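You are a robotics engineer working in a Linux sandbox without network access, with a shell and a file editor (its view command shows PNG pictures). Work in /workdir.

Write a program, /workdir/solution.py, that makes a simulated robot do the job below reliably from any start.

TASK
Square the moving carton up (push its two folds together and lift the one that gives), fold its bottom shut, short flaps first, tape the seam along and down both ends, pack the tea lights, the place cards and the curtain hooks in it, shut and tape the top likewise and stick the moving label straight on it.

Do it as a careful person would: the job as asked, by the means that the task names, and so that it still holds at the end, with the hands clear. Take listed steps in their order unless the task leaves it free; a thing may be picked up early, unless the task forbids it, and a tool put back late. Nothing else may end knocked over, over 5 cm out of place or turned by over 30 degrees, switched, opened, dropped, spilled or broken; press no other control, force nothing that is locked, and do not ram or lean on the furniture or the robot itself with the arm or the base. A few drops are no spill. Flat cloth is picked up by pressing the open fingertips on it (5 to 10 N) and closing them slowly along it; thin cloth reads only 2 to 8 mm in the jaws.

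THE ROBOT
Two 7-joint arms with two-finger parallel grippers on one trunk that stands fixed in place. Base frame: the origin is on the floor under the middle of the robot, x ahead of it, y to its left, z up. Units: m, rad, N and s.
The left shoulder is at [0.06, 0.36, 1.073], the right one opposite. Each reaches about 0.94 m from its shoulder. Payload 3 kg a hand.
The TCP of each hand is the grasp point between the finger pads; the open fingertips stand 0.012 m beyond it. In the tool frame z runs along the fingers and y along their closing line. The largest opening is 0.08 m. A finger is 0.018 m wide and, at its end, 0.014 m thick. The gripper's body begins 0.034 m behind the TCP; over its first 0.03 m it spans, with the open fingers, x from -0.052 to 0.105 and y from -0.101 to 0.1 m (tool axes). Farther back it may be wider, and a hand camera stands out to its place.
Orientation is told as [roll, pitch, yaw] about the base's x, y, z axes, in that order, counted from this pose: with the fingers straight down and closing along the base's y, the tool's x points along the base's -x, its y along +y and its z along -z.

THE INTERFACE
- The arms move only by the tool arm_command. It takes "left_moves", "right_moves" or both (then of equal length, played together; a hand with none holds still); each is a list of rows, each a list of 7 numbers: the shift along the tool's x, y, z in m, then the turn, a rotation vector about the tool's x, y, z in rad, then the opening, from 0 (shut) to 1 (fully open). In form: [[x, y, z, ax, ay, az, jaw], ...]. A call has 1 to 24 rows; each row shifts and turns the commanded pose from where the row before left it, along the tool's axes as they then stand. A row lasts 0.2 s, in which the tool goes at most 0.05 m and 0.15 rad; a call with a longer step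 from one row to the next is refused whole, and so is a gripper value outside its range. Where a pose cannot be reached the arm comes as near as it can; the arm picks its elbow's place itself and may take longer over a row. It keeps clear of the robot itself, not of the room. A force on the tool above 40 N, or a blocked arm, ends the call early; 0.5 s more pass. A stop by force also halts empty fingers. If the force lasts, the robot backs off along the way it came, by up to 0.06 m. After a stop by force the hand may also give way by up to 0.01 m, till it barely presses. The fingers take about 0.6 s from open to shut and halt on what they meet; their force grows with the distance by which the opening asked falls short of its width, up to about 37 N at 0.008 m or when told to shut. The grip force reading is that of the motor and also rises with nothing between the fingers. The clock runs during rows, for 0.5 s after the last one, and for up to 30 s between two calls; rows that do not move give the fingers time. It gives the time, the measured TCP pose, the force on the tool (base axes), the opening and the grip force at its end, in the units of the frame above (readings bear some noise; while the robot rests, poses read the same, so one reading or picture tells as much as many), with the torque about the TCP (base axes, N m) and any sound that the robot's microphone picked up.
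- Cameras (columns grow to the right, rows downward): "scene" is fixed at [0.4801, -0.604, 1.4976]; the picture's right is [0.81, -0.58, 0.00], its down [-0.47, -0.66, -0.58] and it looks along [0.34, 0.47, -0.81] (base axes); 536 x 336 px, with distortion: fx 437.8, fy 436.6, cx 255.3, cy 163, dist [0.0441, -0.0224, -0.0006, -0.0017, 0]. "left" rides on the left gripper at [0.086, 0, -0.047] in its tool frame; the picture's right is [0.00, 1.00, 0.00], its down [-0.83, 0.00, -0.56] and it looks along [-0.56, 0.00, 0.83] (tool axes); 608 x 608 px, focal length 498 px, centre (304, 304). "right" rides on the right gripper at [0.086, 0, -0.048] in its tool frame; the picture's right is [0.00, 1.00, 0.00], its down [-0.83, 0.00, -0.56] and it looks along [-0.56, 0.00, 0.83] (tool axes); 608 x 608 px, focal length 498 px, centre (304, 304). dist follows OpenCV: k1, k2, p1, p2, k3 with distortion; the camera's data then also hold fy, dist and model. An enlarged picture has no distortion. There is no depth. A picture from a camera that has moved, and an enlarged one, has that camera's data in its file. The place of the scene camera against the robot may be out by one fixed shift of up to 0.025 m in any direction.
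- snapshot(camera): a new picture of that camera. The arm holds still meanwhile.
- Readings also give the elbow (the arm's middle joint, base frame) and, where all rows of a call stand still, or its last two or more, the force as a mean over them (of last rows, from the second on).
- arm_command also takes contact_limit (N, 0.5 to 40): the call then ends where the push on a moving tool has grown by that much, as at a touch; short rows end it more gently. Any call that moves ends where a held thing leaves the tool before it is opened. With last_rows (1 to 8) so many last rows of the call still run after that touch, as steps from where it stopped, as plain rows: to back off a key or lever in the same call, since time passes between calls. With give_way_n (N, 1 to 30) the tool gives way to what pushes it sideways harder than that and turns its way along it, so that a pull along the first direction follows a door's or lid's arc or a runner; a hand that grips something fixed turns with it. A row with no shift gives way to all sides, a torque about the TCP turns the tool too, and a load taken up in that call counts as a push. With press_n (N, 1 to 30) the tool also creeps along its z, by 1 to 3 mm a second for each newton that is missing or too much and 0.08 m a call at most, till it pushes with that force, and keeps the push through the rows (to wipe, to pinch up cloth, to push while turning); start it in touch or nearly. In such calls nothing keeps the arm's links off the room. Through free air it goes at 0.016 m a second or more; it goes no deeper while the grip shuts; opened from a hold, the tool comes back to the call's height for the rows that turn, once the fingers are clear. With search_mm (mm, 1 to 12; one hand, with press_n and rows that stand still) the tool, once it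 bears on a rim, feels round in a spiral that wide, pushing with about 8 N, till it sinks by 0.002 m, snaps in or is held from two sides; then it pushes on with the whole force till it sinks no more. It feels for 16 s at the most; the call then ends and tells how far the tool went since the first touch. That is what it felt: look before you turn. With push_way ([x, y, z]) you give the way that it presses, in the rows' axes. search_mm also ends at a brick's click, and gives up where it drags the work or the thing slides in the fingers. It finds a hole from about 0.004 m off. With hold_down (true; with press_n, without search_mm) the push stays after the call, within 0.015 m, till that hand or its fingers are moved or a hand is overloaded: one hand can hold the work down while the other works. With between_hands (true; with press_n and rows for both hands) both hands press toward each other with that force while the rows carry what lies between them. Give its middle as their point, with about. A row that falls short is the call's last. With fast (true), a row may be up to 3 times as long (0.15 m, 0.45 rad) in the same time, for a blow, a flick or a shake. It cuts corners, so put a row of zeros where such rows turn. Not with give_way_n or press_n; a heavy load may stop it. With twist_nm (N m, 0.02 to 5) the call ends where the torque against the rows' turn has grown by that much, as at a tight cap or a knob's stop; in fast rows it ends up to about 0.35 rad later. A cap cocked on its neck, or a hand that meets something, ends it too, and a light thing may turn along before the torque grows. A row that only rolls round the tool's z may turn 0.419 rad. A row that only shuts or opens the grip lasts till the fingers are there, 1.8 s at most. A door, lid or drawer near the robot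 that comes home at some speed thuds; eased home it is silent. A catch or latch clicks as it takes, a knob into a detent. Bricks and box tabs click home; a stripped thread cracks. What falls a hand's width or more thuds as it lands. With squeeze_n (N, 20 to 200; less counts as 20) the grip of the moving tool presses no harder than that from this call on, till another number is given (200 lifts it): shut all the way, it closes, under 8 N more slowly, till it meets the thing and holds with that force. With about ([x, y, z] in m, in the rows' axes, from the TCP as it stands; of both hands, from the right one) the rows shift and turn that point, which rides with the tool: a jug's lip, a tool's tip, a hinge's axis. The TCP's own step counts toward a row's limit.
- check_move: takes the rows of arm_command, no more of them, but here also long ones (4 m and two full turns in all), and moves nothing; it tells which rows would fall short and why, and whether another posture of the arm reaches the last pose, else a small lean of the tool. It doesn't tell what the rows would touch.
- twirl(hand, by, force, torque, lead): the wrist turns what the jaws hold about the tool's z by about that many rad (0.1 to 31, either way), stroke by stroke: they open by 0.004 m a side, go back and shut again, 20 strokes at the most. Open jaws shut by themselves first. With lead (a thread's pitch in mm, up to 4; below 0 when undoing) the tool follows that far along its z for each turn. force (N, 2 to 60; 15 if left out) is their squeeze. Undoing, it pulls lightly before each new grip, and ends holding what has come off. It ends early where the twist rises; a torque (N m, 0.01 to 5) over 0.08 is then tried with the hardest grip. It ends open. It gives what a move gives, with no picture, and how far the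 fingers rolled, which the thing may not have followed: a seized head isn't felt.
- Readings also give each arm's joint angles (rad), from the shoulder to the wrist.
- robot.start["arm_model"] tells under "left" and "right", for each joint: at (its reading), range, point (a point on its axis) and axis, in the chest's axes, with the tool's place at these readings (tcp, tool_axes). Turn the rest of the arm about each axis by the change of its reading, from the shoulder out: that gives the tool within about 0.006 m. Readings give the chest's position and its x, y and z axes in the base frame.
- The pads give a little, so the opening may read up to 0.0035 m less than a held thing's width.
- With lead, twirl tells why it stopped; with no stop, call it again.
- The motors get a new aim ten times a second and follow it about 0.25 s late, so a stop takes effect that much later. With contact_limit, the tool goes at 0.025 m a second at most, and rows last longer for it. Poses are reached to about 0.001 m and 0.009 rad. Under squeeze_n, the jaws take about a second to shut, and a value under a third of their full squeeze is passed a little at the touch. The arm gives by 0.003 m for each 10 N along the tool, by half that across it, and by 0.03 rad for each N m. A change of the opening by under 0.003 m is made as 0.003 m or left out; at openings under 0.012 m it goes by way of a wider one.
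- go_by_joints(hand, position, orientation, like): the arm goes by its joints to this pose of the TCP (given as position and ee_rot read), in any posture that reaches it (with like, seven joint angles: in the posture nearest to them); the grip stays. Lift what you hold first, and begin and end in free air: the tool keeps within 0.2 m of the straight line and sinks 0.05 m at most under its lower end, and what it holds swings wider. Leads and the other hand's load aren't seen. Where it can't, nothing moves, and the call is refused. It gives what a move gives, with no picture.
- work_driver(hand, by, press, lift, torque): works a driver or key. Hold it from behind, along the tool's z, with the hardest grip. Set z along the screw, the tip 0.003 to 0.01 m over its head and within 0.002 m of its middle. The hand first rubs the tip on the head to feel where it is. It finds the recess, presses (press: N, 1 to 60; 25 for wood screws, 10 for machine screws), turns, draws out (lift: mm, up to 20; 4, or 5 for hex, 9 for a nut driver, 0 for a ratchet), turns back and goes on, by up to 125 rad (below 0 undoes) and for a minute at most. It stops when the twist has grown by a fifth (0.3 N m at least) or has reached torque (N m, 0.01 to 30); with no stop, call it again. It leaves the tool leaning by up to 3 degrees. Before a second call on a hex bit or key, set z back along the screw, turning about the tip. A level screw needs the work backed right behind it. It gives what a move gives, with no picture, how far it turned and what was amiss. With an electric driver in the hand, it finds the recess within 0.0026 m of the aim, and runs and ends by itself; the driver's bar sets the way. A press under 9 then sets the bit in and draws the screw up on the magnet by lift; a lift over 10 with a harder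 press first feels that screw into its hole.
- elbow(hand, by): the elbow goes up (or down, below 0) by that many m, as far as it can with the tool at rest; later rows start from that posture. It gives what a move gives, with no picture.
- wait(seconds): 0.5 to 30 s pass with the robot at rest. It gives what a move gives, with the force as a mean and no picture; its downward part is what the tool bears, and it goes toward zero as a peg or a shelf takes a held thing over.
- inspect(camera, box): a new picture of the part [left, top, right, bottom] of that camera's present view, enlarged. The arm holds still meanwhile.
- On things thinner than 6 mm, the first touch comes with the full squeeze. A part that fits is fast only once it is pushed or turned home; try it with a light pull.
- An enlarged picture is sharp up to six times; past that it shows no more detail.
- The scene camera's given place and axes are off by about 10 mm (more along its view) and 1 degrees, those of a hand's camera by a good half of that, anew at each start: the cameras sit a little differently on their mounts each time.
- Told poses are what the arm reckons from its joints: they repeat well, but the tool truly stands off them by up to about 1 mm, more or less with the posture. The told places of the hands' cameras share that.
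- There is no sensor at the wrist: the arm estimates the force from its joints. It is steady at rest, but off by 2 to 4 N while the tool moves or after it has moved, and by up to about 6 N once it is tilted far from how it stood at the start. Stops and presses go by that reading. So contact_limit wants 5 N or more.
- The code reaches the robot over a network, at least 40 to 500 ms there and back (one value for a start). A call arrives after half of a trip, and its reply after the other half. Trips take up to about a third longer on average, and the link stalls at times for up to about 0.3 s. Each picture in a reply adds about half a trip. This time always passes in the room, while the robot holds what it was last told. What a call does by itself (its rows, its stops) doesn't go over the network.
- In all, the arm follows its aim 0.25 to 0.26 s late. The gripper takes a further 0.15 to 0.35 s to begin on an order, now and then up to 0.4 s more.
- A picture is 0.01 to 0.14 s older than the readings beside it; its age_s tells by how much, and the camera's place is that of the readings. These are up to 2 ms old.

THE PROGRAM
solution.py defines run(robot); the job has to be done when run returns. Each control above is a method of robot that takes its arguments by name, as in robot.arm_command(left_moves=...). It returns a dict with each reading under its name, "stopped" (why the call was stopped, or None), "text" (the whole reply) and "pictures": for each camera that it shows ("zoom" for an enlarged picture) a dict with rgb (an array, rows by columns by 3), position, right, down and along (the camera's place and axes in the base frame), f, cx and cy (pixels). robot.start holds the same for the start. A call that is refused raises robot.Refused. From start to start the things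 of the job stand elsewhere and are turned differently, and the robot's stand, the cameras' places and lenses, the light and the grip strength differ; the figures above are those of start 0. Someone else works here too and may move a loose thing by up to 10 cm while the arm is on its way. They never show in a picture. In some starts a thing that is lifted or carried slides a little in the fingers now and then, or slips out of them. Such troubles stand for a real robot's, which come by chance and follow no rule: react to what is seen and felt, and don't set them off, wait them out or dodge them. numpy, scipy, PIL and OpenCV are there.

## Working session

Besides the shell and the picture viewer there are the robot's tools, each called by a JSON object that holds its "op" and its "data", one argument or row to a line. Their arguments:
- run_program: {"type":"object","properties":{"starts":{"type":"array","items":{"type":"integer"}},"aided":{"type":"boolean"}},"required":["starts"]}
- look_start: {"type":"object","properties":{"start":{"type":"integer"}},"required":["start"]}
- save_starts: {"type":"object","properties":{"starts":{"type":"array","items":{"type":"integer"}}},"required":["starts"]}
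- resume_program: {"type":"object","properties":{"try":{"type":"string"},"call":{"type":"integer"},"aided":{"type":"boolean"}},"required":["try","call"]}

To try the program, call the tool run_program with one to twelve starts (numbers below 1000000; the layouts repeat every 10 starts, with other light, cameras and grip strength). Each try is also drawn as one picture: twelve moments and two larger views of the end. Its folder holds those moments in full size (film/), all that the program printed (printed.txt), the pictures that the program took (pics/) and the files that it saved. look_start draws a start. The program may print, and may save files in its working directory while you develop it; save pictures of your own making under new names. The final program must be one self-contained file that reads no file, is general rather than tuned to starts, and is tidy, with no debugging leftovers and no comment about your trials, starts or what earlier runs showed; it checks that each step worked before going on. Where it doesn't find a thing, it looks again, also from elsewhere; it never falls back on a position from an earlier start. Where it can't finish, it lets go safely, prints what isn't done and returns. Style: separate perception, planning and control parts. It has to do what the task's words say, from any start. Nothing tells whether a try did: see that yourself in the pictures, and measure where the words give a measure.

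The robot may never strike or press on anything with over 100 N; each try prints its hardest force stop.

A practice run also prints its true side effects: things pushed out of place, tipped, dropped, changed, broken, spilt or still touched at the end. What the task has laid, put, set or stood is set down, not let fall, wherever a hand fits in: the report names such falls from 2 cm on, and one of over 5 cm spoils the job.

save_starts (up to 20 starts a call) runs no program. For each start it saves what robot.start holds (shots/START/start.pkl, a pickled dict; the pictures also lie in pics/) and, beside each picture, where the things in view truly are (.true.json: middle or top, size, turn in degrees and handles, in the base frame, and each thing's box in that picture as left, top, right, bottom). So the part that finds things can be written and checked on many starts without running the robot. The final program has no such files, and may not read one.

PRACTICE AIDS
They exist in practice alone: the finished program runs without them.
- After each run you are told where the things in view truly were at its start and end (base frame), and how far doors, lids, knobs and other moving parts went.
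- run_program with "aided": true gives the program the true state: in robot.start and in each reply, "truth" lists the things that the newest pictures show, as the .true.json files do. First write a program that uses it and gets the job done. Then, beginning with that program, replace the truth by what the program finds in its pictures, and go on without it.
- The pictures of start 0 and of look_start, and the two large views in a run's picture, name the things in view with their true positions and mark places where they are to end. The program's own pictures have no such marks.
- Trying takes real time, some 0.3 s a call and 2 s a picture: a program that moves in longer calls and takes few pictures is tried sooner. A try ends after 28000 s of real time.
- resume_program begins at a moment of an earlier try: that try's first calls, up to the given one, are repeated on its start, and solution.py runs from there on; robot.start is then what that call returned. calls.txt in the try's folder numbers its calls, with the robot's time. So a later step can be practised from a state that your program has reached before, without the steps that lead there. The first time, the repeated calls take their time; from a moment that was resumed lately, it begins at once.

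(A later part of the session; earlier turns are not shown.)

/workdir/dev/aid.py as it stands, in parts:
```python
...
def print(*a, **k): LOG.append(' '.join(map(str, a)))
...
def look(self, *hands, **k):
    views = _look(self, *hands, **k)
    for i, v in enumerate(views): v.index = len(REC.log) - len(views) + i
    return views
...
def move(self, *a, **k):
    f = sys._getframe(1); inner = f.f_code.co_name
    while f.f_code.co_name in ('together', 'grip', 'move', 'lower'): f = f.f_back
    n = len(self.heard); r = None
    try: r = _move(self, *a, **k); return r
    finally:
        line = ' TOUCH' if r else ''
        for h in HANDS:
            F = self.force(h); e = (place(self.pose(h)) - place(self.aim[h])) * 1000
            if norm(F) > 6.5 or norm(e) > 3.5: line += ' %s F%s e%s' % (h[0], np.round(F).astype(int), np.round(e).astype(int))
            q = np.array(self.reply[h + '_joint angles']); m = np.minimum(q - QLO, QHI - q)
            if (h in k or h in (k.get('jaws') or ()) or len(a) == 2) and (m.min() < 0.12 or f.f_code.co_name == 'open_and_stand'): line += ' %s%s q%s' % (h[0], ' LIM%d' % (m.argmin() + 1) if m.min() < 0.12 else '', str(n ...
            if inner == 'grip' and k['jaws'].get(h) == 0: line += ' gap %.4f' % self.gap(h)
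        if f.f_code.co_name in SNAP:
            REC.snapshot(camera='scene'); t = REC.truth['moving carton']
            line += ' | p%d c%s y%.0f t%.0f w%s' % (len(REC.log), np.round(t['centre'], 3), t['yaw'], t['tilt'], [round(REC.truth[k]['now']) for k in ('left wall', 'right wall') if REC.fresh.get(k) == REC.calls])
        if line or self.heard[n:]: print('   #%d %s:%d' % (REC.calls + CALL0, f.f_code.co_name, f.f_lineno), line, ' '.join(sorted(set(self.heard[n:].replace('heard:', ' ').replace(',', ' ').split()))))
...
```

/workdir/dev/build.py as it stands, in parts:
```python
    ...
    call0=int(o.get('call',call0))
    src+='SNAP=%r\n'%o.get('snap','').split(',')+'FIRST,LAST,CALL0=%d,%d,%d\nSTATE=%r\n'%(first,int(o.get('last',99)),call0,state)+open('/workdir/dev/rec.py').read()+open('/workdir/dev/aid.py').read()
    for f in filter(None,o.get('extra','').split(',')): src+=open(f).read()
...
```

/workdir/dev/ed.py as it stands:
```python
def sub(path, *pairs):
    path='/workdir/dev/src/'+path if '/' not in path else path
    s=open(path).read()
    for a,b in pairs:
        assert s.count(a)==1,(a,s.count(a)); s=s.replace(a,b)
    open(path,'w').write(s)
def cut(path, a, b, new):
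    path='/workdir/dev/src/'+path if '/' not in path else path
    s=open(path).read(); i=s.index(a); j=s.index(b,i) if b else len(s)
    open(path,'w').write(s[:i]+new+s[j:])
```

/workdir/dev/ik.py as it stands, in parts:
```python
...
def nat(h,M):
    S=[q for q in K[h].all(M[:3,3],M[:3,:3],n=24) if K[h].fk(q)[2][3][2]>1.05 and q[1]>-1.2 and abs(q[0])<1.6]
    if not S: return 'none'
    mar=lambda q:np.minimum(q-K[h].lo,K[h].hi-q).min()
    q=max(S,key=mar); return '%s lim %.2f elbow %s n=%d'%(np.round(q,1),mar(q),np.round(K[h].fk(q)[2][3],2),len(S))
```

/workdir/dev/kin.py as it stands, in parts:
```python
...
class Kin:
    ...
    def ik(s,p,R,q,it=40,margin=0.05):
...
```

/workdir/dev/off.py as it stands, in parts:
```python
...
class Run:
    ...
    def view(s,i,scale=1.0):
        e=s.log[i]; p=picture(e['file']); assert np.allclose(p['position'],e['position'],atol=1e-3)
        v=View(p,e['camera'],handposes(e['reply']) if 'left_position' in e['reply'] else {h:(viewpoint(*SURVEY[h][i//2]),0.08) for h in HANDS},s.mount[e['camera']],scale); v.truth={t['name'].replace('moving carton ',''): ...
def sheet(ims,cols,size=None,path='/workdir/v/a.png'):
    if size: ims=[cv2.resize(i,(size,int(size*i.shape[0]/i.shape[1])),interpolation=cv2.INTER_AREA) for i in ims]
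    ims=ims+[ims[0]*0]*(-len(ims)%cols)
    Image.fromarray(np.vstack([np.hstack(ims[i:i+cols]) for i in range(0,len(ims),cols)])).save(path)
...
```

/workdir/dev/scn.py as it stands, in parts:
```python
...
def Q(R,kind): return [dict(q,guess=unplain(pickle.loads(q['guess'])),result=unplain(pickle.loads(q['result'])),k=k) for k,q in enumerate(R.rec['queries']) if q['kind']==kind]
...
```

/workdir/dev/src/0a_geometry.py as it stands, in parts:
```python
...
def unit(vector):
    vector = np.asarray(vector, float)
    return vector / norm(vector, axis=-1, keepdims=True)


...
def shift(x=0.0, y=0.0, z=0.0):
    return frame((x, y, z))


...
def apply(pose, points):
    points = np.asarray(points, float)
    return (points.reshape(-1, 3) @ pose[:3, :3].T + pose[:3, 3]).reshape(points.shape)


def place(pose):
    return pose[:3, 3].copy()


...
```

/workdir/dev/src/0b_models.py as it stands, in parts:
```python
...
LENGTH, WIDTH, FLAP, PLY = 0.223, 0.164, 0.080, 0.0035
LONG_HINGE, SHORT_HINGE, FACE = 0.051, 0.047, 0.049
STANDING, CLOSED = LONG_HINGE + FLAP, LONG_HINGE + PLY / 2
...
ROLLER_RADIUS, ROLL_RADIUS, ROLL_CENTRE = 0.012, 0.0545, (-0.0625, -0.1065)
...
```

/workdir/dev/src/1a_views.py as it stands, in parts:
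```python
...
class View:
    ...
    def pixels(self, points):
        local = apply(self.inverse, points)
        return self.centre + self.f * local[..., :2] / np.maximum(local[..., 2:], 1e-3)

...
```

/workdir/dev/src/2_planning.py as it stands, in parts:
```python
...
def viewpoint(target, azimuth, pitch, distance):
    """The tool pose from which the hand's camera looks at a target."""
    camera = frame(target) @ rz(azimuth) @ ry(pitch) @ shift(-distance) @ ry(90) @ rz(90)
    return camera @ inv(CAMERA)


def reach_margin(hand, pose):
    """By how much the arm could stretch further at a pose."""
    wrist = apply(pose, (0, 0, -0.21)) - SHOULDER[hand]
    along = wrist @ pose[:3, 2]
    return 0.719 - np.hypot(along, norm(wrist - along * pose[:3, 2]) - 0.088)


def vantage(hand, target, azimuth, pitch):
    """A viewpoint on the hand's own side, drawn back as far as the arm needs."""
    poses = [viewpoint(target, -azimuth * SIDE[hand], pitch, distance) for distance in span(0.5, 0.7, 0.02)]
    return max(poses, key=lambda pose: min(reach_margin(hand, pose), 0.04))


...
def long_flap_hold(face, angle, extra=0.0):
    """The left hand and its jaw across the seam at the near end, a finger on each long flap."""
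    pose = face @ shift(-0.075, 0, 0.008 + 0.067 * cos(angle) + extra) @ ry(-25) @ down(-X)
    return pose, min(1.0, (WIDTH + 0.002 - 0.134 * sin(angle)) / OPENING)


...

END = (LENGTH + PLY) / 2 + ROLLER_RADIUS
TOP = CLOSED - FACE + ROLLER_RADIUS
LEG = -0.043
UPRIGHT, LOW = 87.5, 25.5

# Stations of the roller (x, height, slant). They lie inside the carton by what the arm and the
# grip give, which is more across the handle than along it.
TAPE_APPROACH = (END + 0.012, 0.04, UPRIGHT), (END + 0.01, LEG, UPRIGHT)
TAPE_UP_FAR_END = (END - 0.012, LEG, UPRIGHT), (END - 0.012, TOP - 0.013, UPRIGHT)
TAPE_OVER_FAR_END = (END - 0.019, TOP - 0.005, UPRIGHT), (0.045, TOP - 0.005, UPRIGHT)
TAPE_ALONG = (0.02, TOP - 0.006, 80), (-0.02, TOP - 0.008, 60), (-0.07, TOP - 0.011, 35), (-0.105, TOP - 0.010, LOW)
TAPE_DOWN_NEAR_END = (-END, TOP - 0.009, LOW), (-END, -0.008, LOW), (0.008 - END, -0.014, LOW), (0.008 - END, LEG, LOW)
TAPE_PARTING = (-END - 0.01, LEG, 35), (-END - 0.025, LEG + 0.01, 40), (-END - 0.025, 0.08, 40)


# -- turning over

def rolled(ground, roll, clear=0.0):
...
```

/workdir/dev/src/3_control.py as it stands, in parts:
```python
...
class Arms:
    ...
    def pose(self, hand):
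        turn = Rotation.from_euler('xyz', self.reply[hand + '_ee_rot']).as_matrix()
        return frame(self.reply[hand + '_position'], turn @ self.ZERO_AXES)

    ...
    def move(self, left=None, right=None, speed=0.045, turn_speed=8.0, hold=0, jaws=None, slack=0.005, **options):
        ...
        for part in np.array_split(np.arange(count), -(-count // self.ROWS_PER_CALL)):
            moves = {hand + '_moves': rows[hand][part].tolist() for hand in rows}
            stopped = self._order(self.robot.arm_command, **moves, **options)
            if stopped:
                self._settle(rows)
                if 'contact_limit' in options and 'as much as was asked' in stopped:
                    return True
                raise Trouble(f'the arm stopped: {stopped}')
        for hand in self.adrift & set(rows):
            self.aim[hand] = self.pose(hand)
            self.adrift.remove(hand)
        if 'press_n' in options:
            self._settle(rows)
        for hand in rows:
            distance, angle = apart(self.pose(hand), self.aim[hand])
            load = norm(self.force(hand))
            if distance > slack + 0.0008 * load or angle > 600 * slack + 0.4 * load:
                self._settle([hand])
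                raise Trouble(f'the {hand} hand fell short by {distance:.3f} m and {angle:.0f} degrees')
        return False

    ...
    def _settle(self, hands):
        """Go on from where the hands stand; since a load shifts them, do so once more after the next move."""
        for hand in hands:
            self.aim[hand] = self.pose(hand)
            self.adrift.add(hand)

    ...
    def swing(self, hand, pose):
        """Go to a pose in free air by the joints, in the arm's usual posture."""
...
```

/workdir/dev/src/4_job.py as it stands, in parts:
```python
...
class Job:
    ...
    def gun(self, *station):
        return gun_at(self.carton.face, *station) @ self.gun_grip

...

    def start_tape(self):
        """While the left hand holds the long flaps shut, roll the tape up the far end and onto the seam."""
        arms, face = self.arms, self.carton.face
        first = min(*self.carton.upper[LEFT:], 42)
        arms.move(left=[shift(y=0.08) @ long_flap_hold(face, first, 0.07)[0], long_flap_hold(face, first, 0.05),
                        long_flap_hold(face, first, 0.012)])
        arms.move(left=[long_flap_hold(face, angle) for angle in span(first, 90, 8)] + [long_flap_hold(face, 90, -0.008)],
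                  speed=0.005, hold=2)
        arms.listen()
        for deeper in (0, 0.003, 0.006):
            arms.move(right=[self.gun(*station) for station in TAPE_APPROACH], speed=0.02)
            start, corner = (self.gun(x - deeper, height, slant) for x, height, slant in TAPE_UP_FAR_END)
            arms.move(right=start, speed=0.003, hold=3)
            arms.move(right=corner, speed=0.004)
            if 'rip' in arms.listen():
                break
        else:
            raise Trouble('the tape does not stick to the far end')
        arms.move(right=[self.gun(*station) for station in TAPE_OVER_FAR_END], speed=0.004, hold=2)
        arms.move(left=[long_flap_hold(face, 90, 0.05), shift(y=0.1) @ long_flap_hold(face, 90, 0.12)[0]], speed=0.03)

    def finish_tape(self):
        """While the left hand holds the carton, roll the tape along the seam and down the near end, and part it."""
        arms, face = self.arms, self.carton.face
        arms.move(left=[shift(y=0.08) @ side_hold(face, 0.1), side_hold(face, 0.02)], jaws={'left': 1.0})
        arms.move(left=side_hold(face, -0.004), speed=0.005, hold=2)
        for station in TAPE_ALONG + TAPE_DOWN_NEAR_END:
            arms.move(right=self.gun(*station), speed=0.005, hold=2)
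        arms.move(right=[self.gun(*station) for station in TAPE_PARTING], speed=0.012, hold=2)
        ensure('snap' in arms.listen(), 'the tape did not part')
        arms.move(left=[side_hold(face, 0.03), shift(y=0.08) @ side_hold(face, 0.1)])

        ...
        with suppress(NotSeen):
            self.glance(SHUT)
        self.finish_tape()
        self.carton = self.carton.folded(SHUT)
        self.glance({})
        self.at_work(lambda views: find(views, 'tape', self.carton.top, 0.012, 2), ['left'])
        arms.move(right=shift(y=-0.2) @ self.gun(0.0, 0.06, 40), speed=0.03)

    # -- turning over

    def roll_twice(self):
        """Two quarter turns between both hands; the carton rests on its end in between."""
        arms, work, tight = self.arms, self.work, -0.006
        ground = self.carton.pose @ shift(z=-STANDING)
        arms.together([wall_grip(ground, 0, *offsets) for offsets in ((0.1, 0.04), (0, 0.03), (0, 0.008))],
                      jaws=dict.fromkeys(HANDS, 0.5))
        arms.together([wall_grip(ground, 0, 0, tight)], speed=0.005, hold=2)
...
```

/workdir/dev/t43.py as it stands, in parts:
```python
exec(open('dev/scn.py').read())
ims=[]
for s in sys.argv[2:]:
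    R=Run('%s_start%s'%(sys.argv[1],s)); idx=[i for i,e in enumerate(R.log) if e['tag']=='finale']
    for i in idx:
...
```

View /workdir/v/a.png

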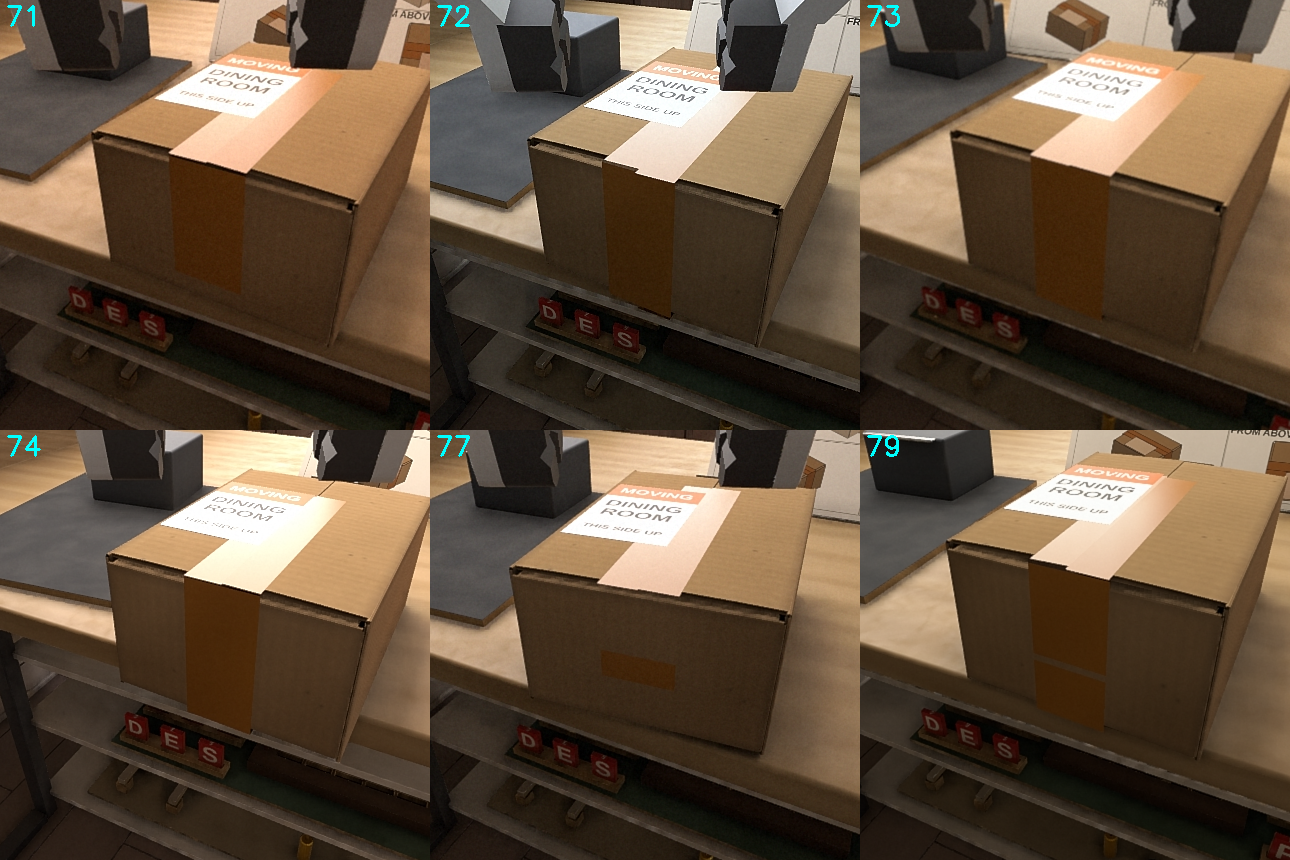

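```bash
cd /workdir && export OMP_NUM_THREADS=1 && cat > dev/t44.py <<'EOF'
exec(open('dev/scn.py').read())
def flatten(v,pose,x,y,px=1400):
    g=np.stack(np.meshgrid(np.arange(*x,1/px),np.arange(*y,1/px)[::-1]),-1); g=np.concatenate([g,g[...,:1]*0],-1)
    u=v.pixels(apply(pose,g)).astype(np.float32); return cv2.remap(v.rgb,u,None,cv2.INTER_CUBIC)
if 't44' in sys.argv[0]:
  ims=[]
  for s in sys.argv[2:]:
    R=Run('%s_start%s'%(sys.argv[1],s)); row=[]
    for q in Q(R,'find'):
        if q['name']=='tape':
            v=R.view(q['views'][0]); im=flatten(v,q['guess'],(-0.13,0.13),(-0.06,0.06),1250); cv2.putText(im,s+' '+R.log[q['views'][0]]['tag'][9:],(5,20),0,0.6,(0,255,255),2); row.append(im)
    ims+=row+[row[0]*0]*(len(row)%2)
  sheet(ims,4)
EOF
python3 dev/t44.py 085 71 72 73 74 76 77 79; for s in 73 77; do echo $s;  sed -n '/== 19 /,/== 20 /p' runs/085_start$s/log.txt | sed -E 's/ r LIM4 q\[[^]]*\]/ LIM4/' | cut -c1-150; done
```

```text
73
== 19 tape the top (call 348, 958 s)
  tape gun p89 r0.12 s0.63 moved (2 3 1.3) err (2 8 2.1)
   #354 take:1510  gap 0.0220 
  held gun p90 s0.67 [ 0.   0.2 -1.5] -0.1 true [ 0.  -1.9 -2.1] -0.4
  carton p91 s0.64 (0.662 -0.226 0.793|-4) moved (-0 -0 -0.1) c90 [86 86 55 49] err (-1 0 -0.3) c-0 [-1, -1, 3, 0] tilt 90
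   #364 start_tape:1724  r F[ 3  2 -6] e[0 0 0] 
   #365 start_tape:1726  l F[ 2  2 11] e[ 0 -1  7] r F[ 3  2 -6] e[0 0 1] 
   #366 start_tape:1730  l F[ 1  2 11] e[ 0 -1  7] r F[ 3  2 -6] e[1 0 1] 
   #367 start_tape:1732  l F[ 2  2 11] e[ 0 -1  7] r F[ 7  2 -6] e[ 2 -1  1] rip
   #368 start_tape:1733  l F[ 1  2 11] e[ 0 -1  7] r F[ 3  2 -7] e[1 1 0] 
   #369 start_tape:1738  l F[ 2  2 11] e[ 0 -1  7] r F[ 4  1 -6] e[2 0 1] 
   #370 start_tape:1739  rip snap
  carton p92 s0.54 (0.662 -0.225 0.793|-4) moved (0 0 -0.2) c90 [90 90 90 90] err (-0 1 -0.5) c-0 [0, 0, 1, 1] tilt 90
   #374 finish_tape:1745  l F[-6  5 12] e[0 0 7] 
   #375 finish_tape:1747  l F[-6  5 13] e[0 0 7] rip
   #376 finish_tape:1747  l F[-5  5 13] e[0 0 7] rip
   #378 finish_tape:1747  l F[-5  4 13] e[0 0 7] rip
   #379 finish_tape:1747  l F[-5  4 12] e[0 0 7] rip
   #380 finish_tape:1747  l F[-5  4 12] e[1 0 7] LIM4 
   #381 finish_tape:1747  l F[-4  4 12] e[1 0 7] LIM4 rip
   #382 finish_tape:1747  l F[ 2  1 12] e[ 3 -1  7] r F[-6  2 -5] e[-1  0  0] 
   #383 finish_tape:1747  l F[ 2  1 12] e[ 3 -1  7] r F[-4  1 -6] e[-1  0  0] rip
   #384 finish_tape:1748  l F[ 2  1 12] e[ 3 -1  7] r F[ 3  1 -7] e[1 0 1] LIM4 snap
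   #385 finish_tape:1750  r F[ 3  2 -6] e[1 0 1] 
  carton p93 s0.53 (0.664 -0.224 0.793|-5) moved (2 1 -0.6) c93 [90 90 90 90] err (-0 2 -1.1) c+2 [0, 0, 0, 0] tilt 90
  tape p94 r0.01 s0.60 moved (-11 -0 1.1) 
== 20 put the tape gun back (call 390, 1061 s)
77
== 19 tape the top (call 430, 1068 s)
  tape gun p113 r0.12 s0.69 moved (0 1 0.4) err (-1 5 1.1)
   #436 take:1510  gap 0.0219 
  held gun p114 s0.60 [ 0.  -1.7 -0.1] -0.1 true [ 0.  -1.7 -1.2] -0.2
  carton p115 s0.68 (0.650 -0.266 0.793|-2) moved (1 -0 -0.0) c90 [86 86 54 49] err (2 0 0.3) c-0 [-1, -1, 3, 0] tilt 90
   #447 start_tape:1726  l F[ 0  1 11] e[ 0 -1  7] 
   #448 start_tape:1730  l F[ 0  1 10] e[ 0 -1  7] 
   #449 start_tape:1732  l F[ 0  1 11] e[ 0 -1  7] 
   #450 start_tape:1733  l F[ 0  1 11] e[ 0 -1  7] 
   #451 start_tape:1730  l F[ 0  0 10] e[ 0 -1  7] 
   #452 start_tape:1732  l F[-1  1 11] e[ 0 -1  7] rip
   #453 start_tape:1733  l F[ 0  1 10] e[ 0 -1  7] rip
   #454 start_tape:1738  l F[-1  1 10] e[ 0 -1  6] 
   #455 start_tape:1739  rip snap
  carton p116 s0.61 (0.652 -0.265 0.793|-2) moved (2 1 -0.3) c89 [90 90 90 90] err (4 0 -0.1) c-1 [0, 0, 0, 0] tilt 90
   #459 finish_tape:1745  l F[-3  3 12] e[0 0 7] 
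   #460 finish_tape:1747  l F[-3  2 12] e[1 0 7] rip
   #461 finish_tape:1747  l F[-1  2 12] e[1 0 7] rip
   #463 finish_tape:1747  l F[-1  2 12] e[1 0 7] rip
   #464 finish_tape:1747  l F[-1  2 12] e[1 0 7] rip
   #465 finish_tape:1747  l F[-1  2 12] e[1 0 7] 
   #466 finish_tape:1747  l F[ 1  1 12] e[1 0 7] r F[-10  -1  11] e[-1  0  3] 
   #467 finish_tape:1747  l F[ 5  1 10] e[3 1 7] r F[-12  -1  14] e[-1  0  4] 
   #468 finish_tape:1747  l F[ 4  2 10] e[3 1 7] 
   #469 finish_tape:1748  l F[ 3  2 10] e[3 1 7] snap
  carton p117 s0.50 (0.668 -0.255 0.793|5) moved (16 9 7.5) c91 [90 90 90 90] err (-0 0 -0.6) c+0 [0, 0, 0, 0] tilt 90
  tape p118 r0.01 s0.64 moved (-9 -1 0.2) 
== 20 put the tape gun back (call 475, 1176 s)
```

View /workdir/v/a.png

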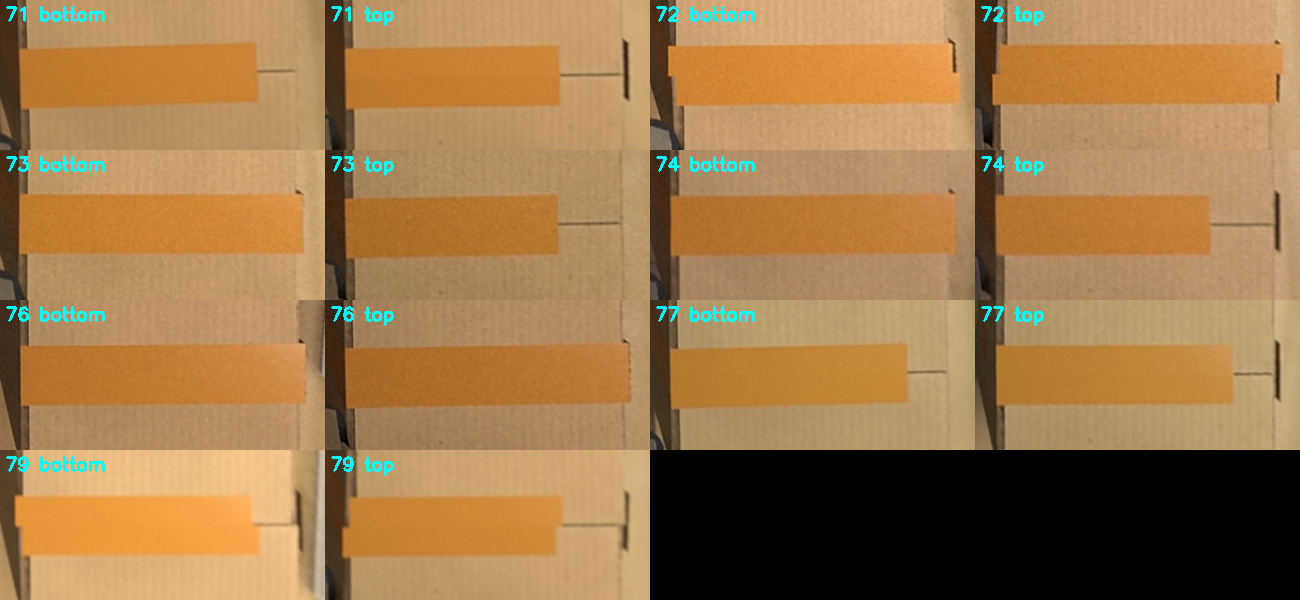

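```bash
cd /workdir && for s in 71 72 73 74 76 77 79; do echo "--- $s"; grep -E "held gun|start_tape:173[238]|finish_tape:174[78]" runs/085_start$s/log.txt | sed -E 's/ r LIM4 q\[[^]]*\]//; s/l F\[[^]]*\] e\[[^]]*\]//; s/start_tape:17/S/; s/finish_tape:174./F/; s/#[0-9]+ //; s/ r F/ /; s/ +/ /g; s/held gun p[0-9]+ s[0-9.]+/\nG/' | tr '\n' '|' | sed 's/| |G/\nG/g; s/ |/|/g' | cut -c1-420; echo; done
```

```text
--- 71
|G [0. 0.4 1.1] 0.1 true [-0. -1.6 -0.9] -0.1| S32| S33 [-1 2 -7] e[2 0 0]| S32 [ 4 3 -7] e[ 3 -1 1] rip| S33 rip| S38 rip snap| F rip| F rip| F rip| F rip| F| F [-3 2 -8] e[2 1 0]| F [-7 3 -4] e[0 1 0] rip| F [-8 2 -5] e[0 1 0] rip| F [-1 3 -6] e[3 1 0] snap
G [ 0. -1.5 -14. ] -4.2 true [ 0. -3.2 -15. ] -4.2| S32| S33 [-3 3 -6] e[1 0 1]| S32 [ 4 2 -5] e[ 2 -1 2] rip| S33 rip| S38| F| F rip| F rip| F rip| F [-3 1 -6] e[2 0 1]| F| F [-10 2 -5] e[-1 0 1] rip| F [-7 3 -5] e[-1 1 1] rip| F [-2 2 -7] e[1 1 2] snap|

--- 72
|G [ 0. -0.1 -0.6] 0.2 true [ 0. 0.4 -0.4] 0.1| S32 [ 5 -2 -5] e[2 0 1]| S33 [ 3 -2 -8] e[2 0 0]| S32 [ 6 -2 -6] e[3 0 1] rip| S33 [ 4 -3 -6] e[2 0 2] rip| S38 rip| F rip| F rip| F rip| F rip| F [ 4 -2 -7] e[2 1 0]| F [-11 -1 11] e[-1 1 5]| F [-5 0 -5] e[0 1 0] rip| F [-4 0 -8] e[0 1 0] rip| F [ 3 0 -7] e[2 0 1] snap
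G [ 0. 0.1 -1.4] 0.1 true [0. 0.2 1. ] 0.6| S32 [ 4 -2 -7] e[ 2 -1 0]| S33 [ 2 -1 -7] e[1 0 1]| S32 [ 7 -2 -8] e[ 2 -1 1] rip| S33 [ 4 -2 -6] e[ 2 -1 1] rip| S38 rip| F rip| F rip| F rip| F rip| F [ 2 -2 -7] e[ 2 0 -1]| F [ 0 -2 -7] e[ 1 0 -2] rip| F [-5 -1 -5] e[-1 0 -3] rip| F [-7 0 -6] e[ 0 0 -2] rip| F [ 2 -2 -8] e[ 2 0 -1] snap|

--- 73
|G [-0. 1.7 -1.9] -0.2 true [-0. -0.4 -1.9] -0.2| S32 [ 6 1 -6] e[ 2 -1 1]| S33 [ 4 1 -6] e[ 2 -1 1]| S32 [ 8 0 -7] e[ 3 -1 0] rip| S33 [ 5 2 -4] e[ 2 -1 0]| S38 rip| F rip| F rip| F rip| F rip| F [ 3 1 -6] e[2 0 1]| F rip| F [-5 2 -6] e[0 0 0] rip| F rip| F [ 3 2 -7] e[ 2 -1 2] snap
G [ 0. 0.2 -1.5] -0.1 true [ 0. -1.9 -2.1] -0.4| S32 [ 7 2 -6] e[ 2 -1 1] rip| S33 [ 3 2 -7] e[1 1 0]| S38 [ 4 1 -6] e[2 0 1]| F rip| F rip| F rip| F rip| F| F rip| F [-6 2 -5] e[-1 0 0]| F [-4 1 -6] e[-1 0 0] rip| F [ 3 1 -7] e[1 0 1] snap|

--- 74
|G [ 0. -0.9 -0.7] 0.1 true [-0. -1.4 -2.9] -0.5| S32| S33 [ 1 2 -6] e[ 1 0 -1]| S32| S33| S32 [ 6 2 -7] e[ 3 -1 1] rip| S33 rip| S38 rip| F rip| F rip| F rip| F rip| F| F rip| F [-7 1 -6] e[ 0 0 -1]| F [-5 0 -5] e[0 1 0] rip| F snap
G [ 0. -0.3 -1.1] 0.0 true [ 0. -1.4 -1.8] -0.2| S32 [ 3 -1 -6] e[1 0 1]| S33 [ 1 -1 -7] e[1 0 0]| S32 [ 5 0 -6] e[2 0 1] rip| S33 rip| S38| F rip| F rip| F rip| F rip| F| F [-3 1 -7] e[1 1 1] rip| F [-7 2 -5] e[-1 1 0] rip| F [-5 2 -4] e[-1 1 0] rip| F [-1 2 -7] e[1 0 1] snap|

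--- 76
|G [0. 2.7 1.4] 0.2 true [ 0. 1.4 -0. ] -0.3| S32 [ 2 1 -6] e[2 0 1]| S33| S32 [ 3 2 -7] e[3 0 1] rip| S33 rip| S38 [0 2 1] e[3 0 3] rip| F [0 2 3] e[2 0 4] rip| F [0 1 1] e[3 0 3] rip| F rip| F rip| F| F [-11 1 8] e[0 1 4]| F [-20 2 14] e[-2 1 5]| F [-16 3 11] e[-2 0 4]| F snap
G [-0. 2.1 1.6] 0.2 true [0. 1.1 1.1] 0.1| S32 [ 3 2 -6] e[2 0 1] rip| S33| S38 [1 3 1] e[2 1 3] rip| F rip| F rip| F rip| F rip| F| F rip| F [-9 2 -5] e[ 0 0 -1]| F [-8 3 -5] e[-1 0 -1] rip| F [-1 2 -7] e[2 0 0] snap|

--- 77
|G [ 0. -0.4 -0.4] -0.0 true [ 0. -2.1 -0.8] -0.1| S32| S33| S32 rip| S33| S38| F rip| F rip| F rip| F rip| F| F rip| F rip| F rip| F snap
G [ 0. -1.7 -0.1] -0.1 true [ 0. -1.7 -1.2] -0.2| S32| S33| S32 rip| S33 rip| S38| F rip| F rip| F rip| F rip| F| F [-10 -1 11] e[-1 0 3]| F [-12 -1 14] e[-1 0 4]| F| F snap|

--- 79
|G [ 0. -1.2 0.4] 0.1 true [ 0. -2.8 -1.2] -0.3| S32 [ 2 -1 -6] e[2 0 1]| S33| S32| S33 rip| S38| F| F rip| F rip| F rip| F| F [-9 0 7] e[0 0 3] rip| F [-13 -1 10] e[-1 0 4]| F| F snap
G [ 0. -1.6 -0.8] 0.1 true [ 0. -2.9 -1.8] -0.3| S32| S33| S32 rip| S33 rip| S38| F| F rip| F rip| F rip| F| F rip| F [-6 0 -4] e[-1 1 1]| F rip| F snap|
```

```bash
cd /workdir && ls notes* *.md dev/*.md dev/*.txt 2>/dev/null; ls dev | tr '\n' ' '; grep -l "press_n" runs/0[0-7]*/solution.py | head -40 | tr '\n' ' '; grep -h "push_way" runs/0[0-7]*/solution.py | sort | uniq -c | sort -rn | head
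```

```text
aid.py base0.py build.py cal cf.py e1.py e2.py e3.py e4.py ed.py fin.py ik.py kin.py lay.py lib1.py lib2.py lint.py mont.py off.py old_views.py rec.py scn.py show.py src src_080 sv.py t1.py t10.py t11.py t12.py t13.py t14.py t15.py t16.py t17.py t18.py t19.py t2.py t20.py t21.py t22.py t23.py t24.py t25.py t26.py t27.py t28.py t29.py t3.py t30.py t31.py t32.py t33.py t34.py t35.py t36.py t37.py t38.py t39.py t4.py t40.py t41.py t42.py t43.py t44.py t5.py t6.py t7.py t8.py t9.py util.py x1.py x2.py x3.py x4.py x5.py x6.py runs/050_start20/solution.py runs/051_start20/solution.py runs/052_start20/solution.py runs/053_start20/solution.py runs/054_start20/solution.py runs/055_start20/solution.py runs/056_start20/solution.py runs/057_start20/solution.py runs/058_start20/solution.py runs/059_start20/solution.py runs/060_start20/solution.py runs/061_start20/solution.py runs/062_start20/solution.py runs/063_start20/solution.py runs/064_start20/solution.py runs/065_start20/solution.py runs/066_start20/solution.py runs/067_start21/solution.py runs/067_start22/solution.py runs/067_start23/solution.py runs/067_start24/solution.py runs/068_start21/solution.py runs/068_start22/solution.py runs/068_start24/solution.py runs/069_start24/solution.py runs/070_start24/solution.py runs/071_start30/solution.py runs/071_start31/solution.py runs/071_start32/solution.py runs/071_start33/solution.py runs/071_start34/solution.py runs/071_start35/solution.py runs/071_start36/solution.py runs/071_start37/solution.py runs/071_start38/solution.py runs/071_start39/solution.py runs/072_start30/solution.py runs/072_start31/solution.py runs/072_start38/solution.py runs/073_start31/solution.py 
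```

```bash
cd /workdir && cp -r dev/src dev/src_085 && python3 - <<'EOF'
exec(open('dev/ed.py').read())
cut('2_planning.py','END = (LENGTH + PLY) / 2','# -- turning over','''END = (LENGTH + PLY) / 2 + ROLLER_RADIUS
EDGE = CLOSED - FACE
TOP = EDGE + ROLLER_RADIUS
LEG = -0.043
UPRIGHT, LOW = 87.5, 25.5

# Stations of the roller (x, height, slant), and the strokes between them with the way that it presses.
TAPE_APPROACH = (END + 0.012, 0.04, UPRIGHT), (END + 0.01, LEG, UPRIGHT)
TAPE_START = END - 0.004, LEG, UPRIGHT
TAPE_FAR_END = (((END - 0.004, EDGE, UPRIGHT), -X), ((END - ROLLER_RADIUS, TOP, UPRIGHT), -X - Z),
                ((0.045, TOP, UPRIGHT), -Z))
TAPE_NEAR_END = (((0.02, TOP, 80), -Z), ((-0.02, TOP, 60), -Z), ((-0.07, TOP, 35), -Z),
                 ((ROLLER_RADIUS - END, TOP, LOW), -Z), ((-END, EDGE, LOW), X - Z), ((-END, LEG, LOW), X))
TAPE_PARTING = (-END - 0.018, LEG, 35), (-END - 0.033, LEG + 0.01, 40), (-END - 0.033, 0.08, 40)


''')
sub('3_control.py',
("""        for hand in self.adrift & set(rows):
            self.aim[hand] = self.pose(hand)
            self.adrift.remove(hand)
        if 'press_n' in options:
            self._settle(rows)
""","""        if 'press_n' in options:
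            self.adrift.update(rows)
            return False
        for hand in self.adrift & set(rows):
            self.aim[hand] = self.pose(hand)
            self.adrift.remove(hand)
"""))
cut('4_job.py',"        for deeper in (0, 0.003, 0.006):","        arms.move(left=[long_flap_hold(face, 90, 0.05)","""        arms.move(right=[self.gun(*station) for station in TAPE_APPROACH], speed=0.02, hold=2)
        self.roll_tape(TAPE_START, -X, hold=6)
        for stroke in TAPE_FAR_END:
            self.roll_tape(*stroke)
""")
sub('4_job.py',
("""        for station in TAPE_ALONG + TAPE_DOWN_NEAR_END:
            arms.move(right=self.gun(*station), speed=0.005, hold=2)
""","""        for stroke in TAPE_NEAR_END:
            self.roll_tape(*stroke)
"""),
("""    def start_tape(self):
""","""    def roll_tape(self, station, way, hold=2):
        goal = self.gun(*station)
        way = unit(way) @ self.carton.pose[:3, :3].T @ self.arms.aim['right'][:3, :3]
        self.arms.move(right=goal, speed=0.003, turn_speed=1.5, hold=hold, press_n=6, push_way=way.tolist())

    def start_tape(self):
"""))
sub('dev/aid.py',("if norm(F) > 6.5 or norm(e) > 3.5:","if norm(F) > 6.5 or norm(e) > 3.5 or (h == 'right' and f.f_code.co_name in ('roll_tape', 'start_tape')):"))
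EOF
cat > dev/fin.py <<'EOF'
def finale(job):
    C = job.carton; a = job.arms
    a.swing('right', viewpoint(apply(C.face, (-0.112, 0, -0.03)), 25, 30, 0.3)); job.look('right')
    for az, pitch in ((150, 55), (135, 55), (120, 55), (110, 50)):
        with suppress(Trouble):
            a.swing('right', viewpoint(apply(C.face, (0.112, 0, -0.03)), az, pitch, 0.25)); job.look('right'); break
    a.swing('right', vantage('right', place(job.work) + 0.14 * Z, 55, 47))
EOF
export OMP_NUM_THREADS=1; cat > dev/t45.py <<'EOF'
exec(open('dev/ik.py').read())
for face in (shift(0.66,-0.22,0.842),shift(0.66,-0.22,0.92)):
  for h,az,p,d in (('right',150,55,0.25),('right',135,55,0.25),('right',120,55,0.25),('right',110,45,0.3),('right',120,45,0.25),('left',-110,45,0.3),('left',-120,55,0.25)):
    M=viewpoint(apply(face,(0.112,0,-0.03)),az,p,d); print(h,az,p,d,place(M).round(2),'%.3f'%reach_margin(h,M),nat(h,M))
EOF
python3 dev/t45.py
```

```text
right 150 55 0.25 [ 0.82 -0.25  0.97] 0.027 [ 0.1  0.9  0.   1.  -0.   1.3 -2.5] lim 0.87 elbow [ 0.35 -0.32  1.22] n=10
right 135 55 0.25 [ 0.81 -0.26  0.97] 0.038 [ 0.2  0.8 -0.   1.1  0.   1.2 -2.2] lim 0.93 elbow [ 0.34 -0.32  1.24] n=11
right 120 55 0.25 [ 0.8  -0.27  0.97] 0.051 [ 0.2  0.7 -0.   1.2  0.   1.2 -2. ] lim 0.99 elbow [ 0.33 -0.32  1.25] n=13
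right 110 45 0.3 [ 0.81 -0.33  0.99] 0.028 [-0.   0.8  0.1  1.   0.1  1.4 -2. ] lim 0.91 elbow [ 0.35 -0.37  1.23] n=15
right 120 45 0.25 [ 0.81 -0.29  0.96] 0.025 [ 0.1  0.9 -0.   1.   0.2  1.3 -2.1] lim 0.85 elbow [ 0.36 -0.34  1.21] n=13
left -110 45 0.3 [ 0.81 -0.11  0.99] -0.082 none
left -120 55 0.25 [ 0.8  -0.17  0.97] -0.111 none
right 150 55 0.25 [ 0.82 -0.25  1.05] 0.010 [ 0.2  0.9 -0.1  0.8  0.1  1.5 -2.5] lim 0.73 elbow [ 0.35 -0.31  1.22] n=10
right 135 55 0.25 [ 0.81 -0.26  1.05] 0.021 [ 0.2  0.8 -0.1  1.   0.1  1.4 -2.3] lim 0.87 elbow [ 0.34 -0.32  1.24] n=11
right 120 55 0.25 [ 0.8  -0.27  1.05] 0.034 [ 0.2  0.7 -0.1  1.1  0.   1.3 -2. ] lim 1.00 elbow [ 0.32 -0.32  1.26] n=13
right 110 45 0.3 [ 0.81 -0.33  1.07] 0.009 [-0.1  0.8  0.3  0.8 -0.   1.6 -1.9] lim 0.70 elbow [ 0.35 -0.38  1.22] n=15
right 120 45 0.25 [ 0.81 -0.29  1.04] 0.010 [-0.1  0.9  0.3  0.8 -0.   1.5 -2. ] lim 0.72 elbow [ 0.36 -0.36  1.21] n=13
left -110 45 0.3 [ 0.81 -0.11  1.07] -0.098 none
left -120 55 0.25 [ 0.8  -0.17  1.05] -0.124 none
```

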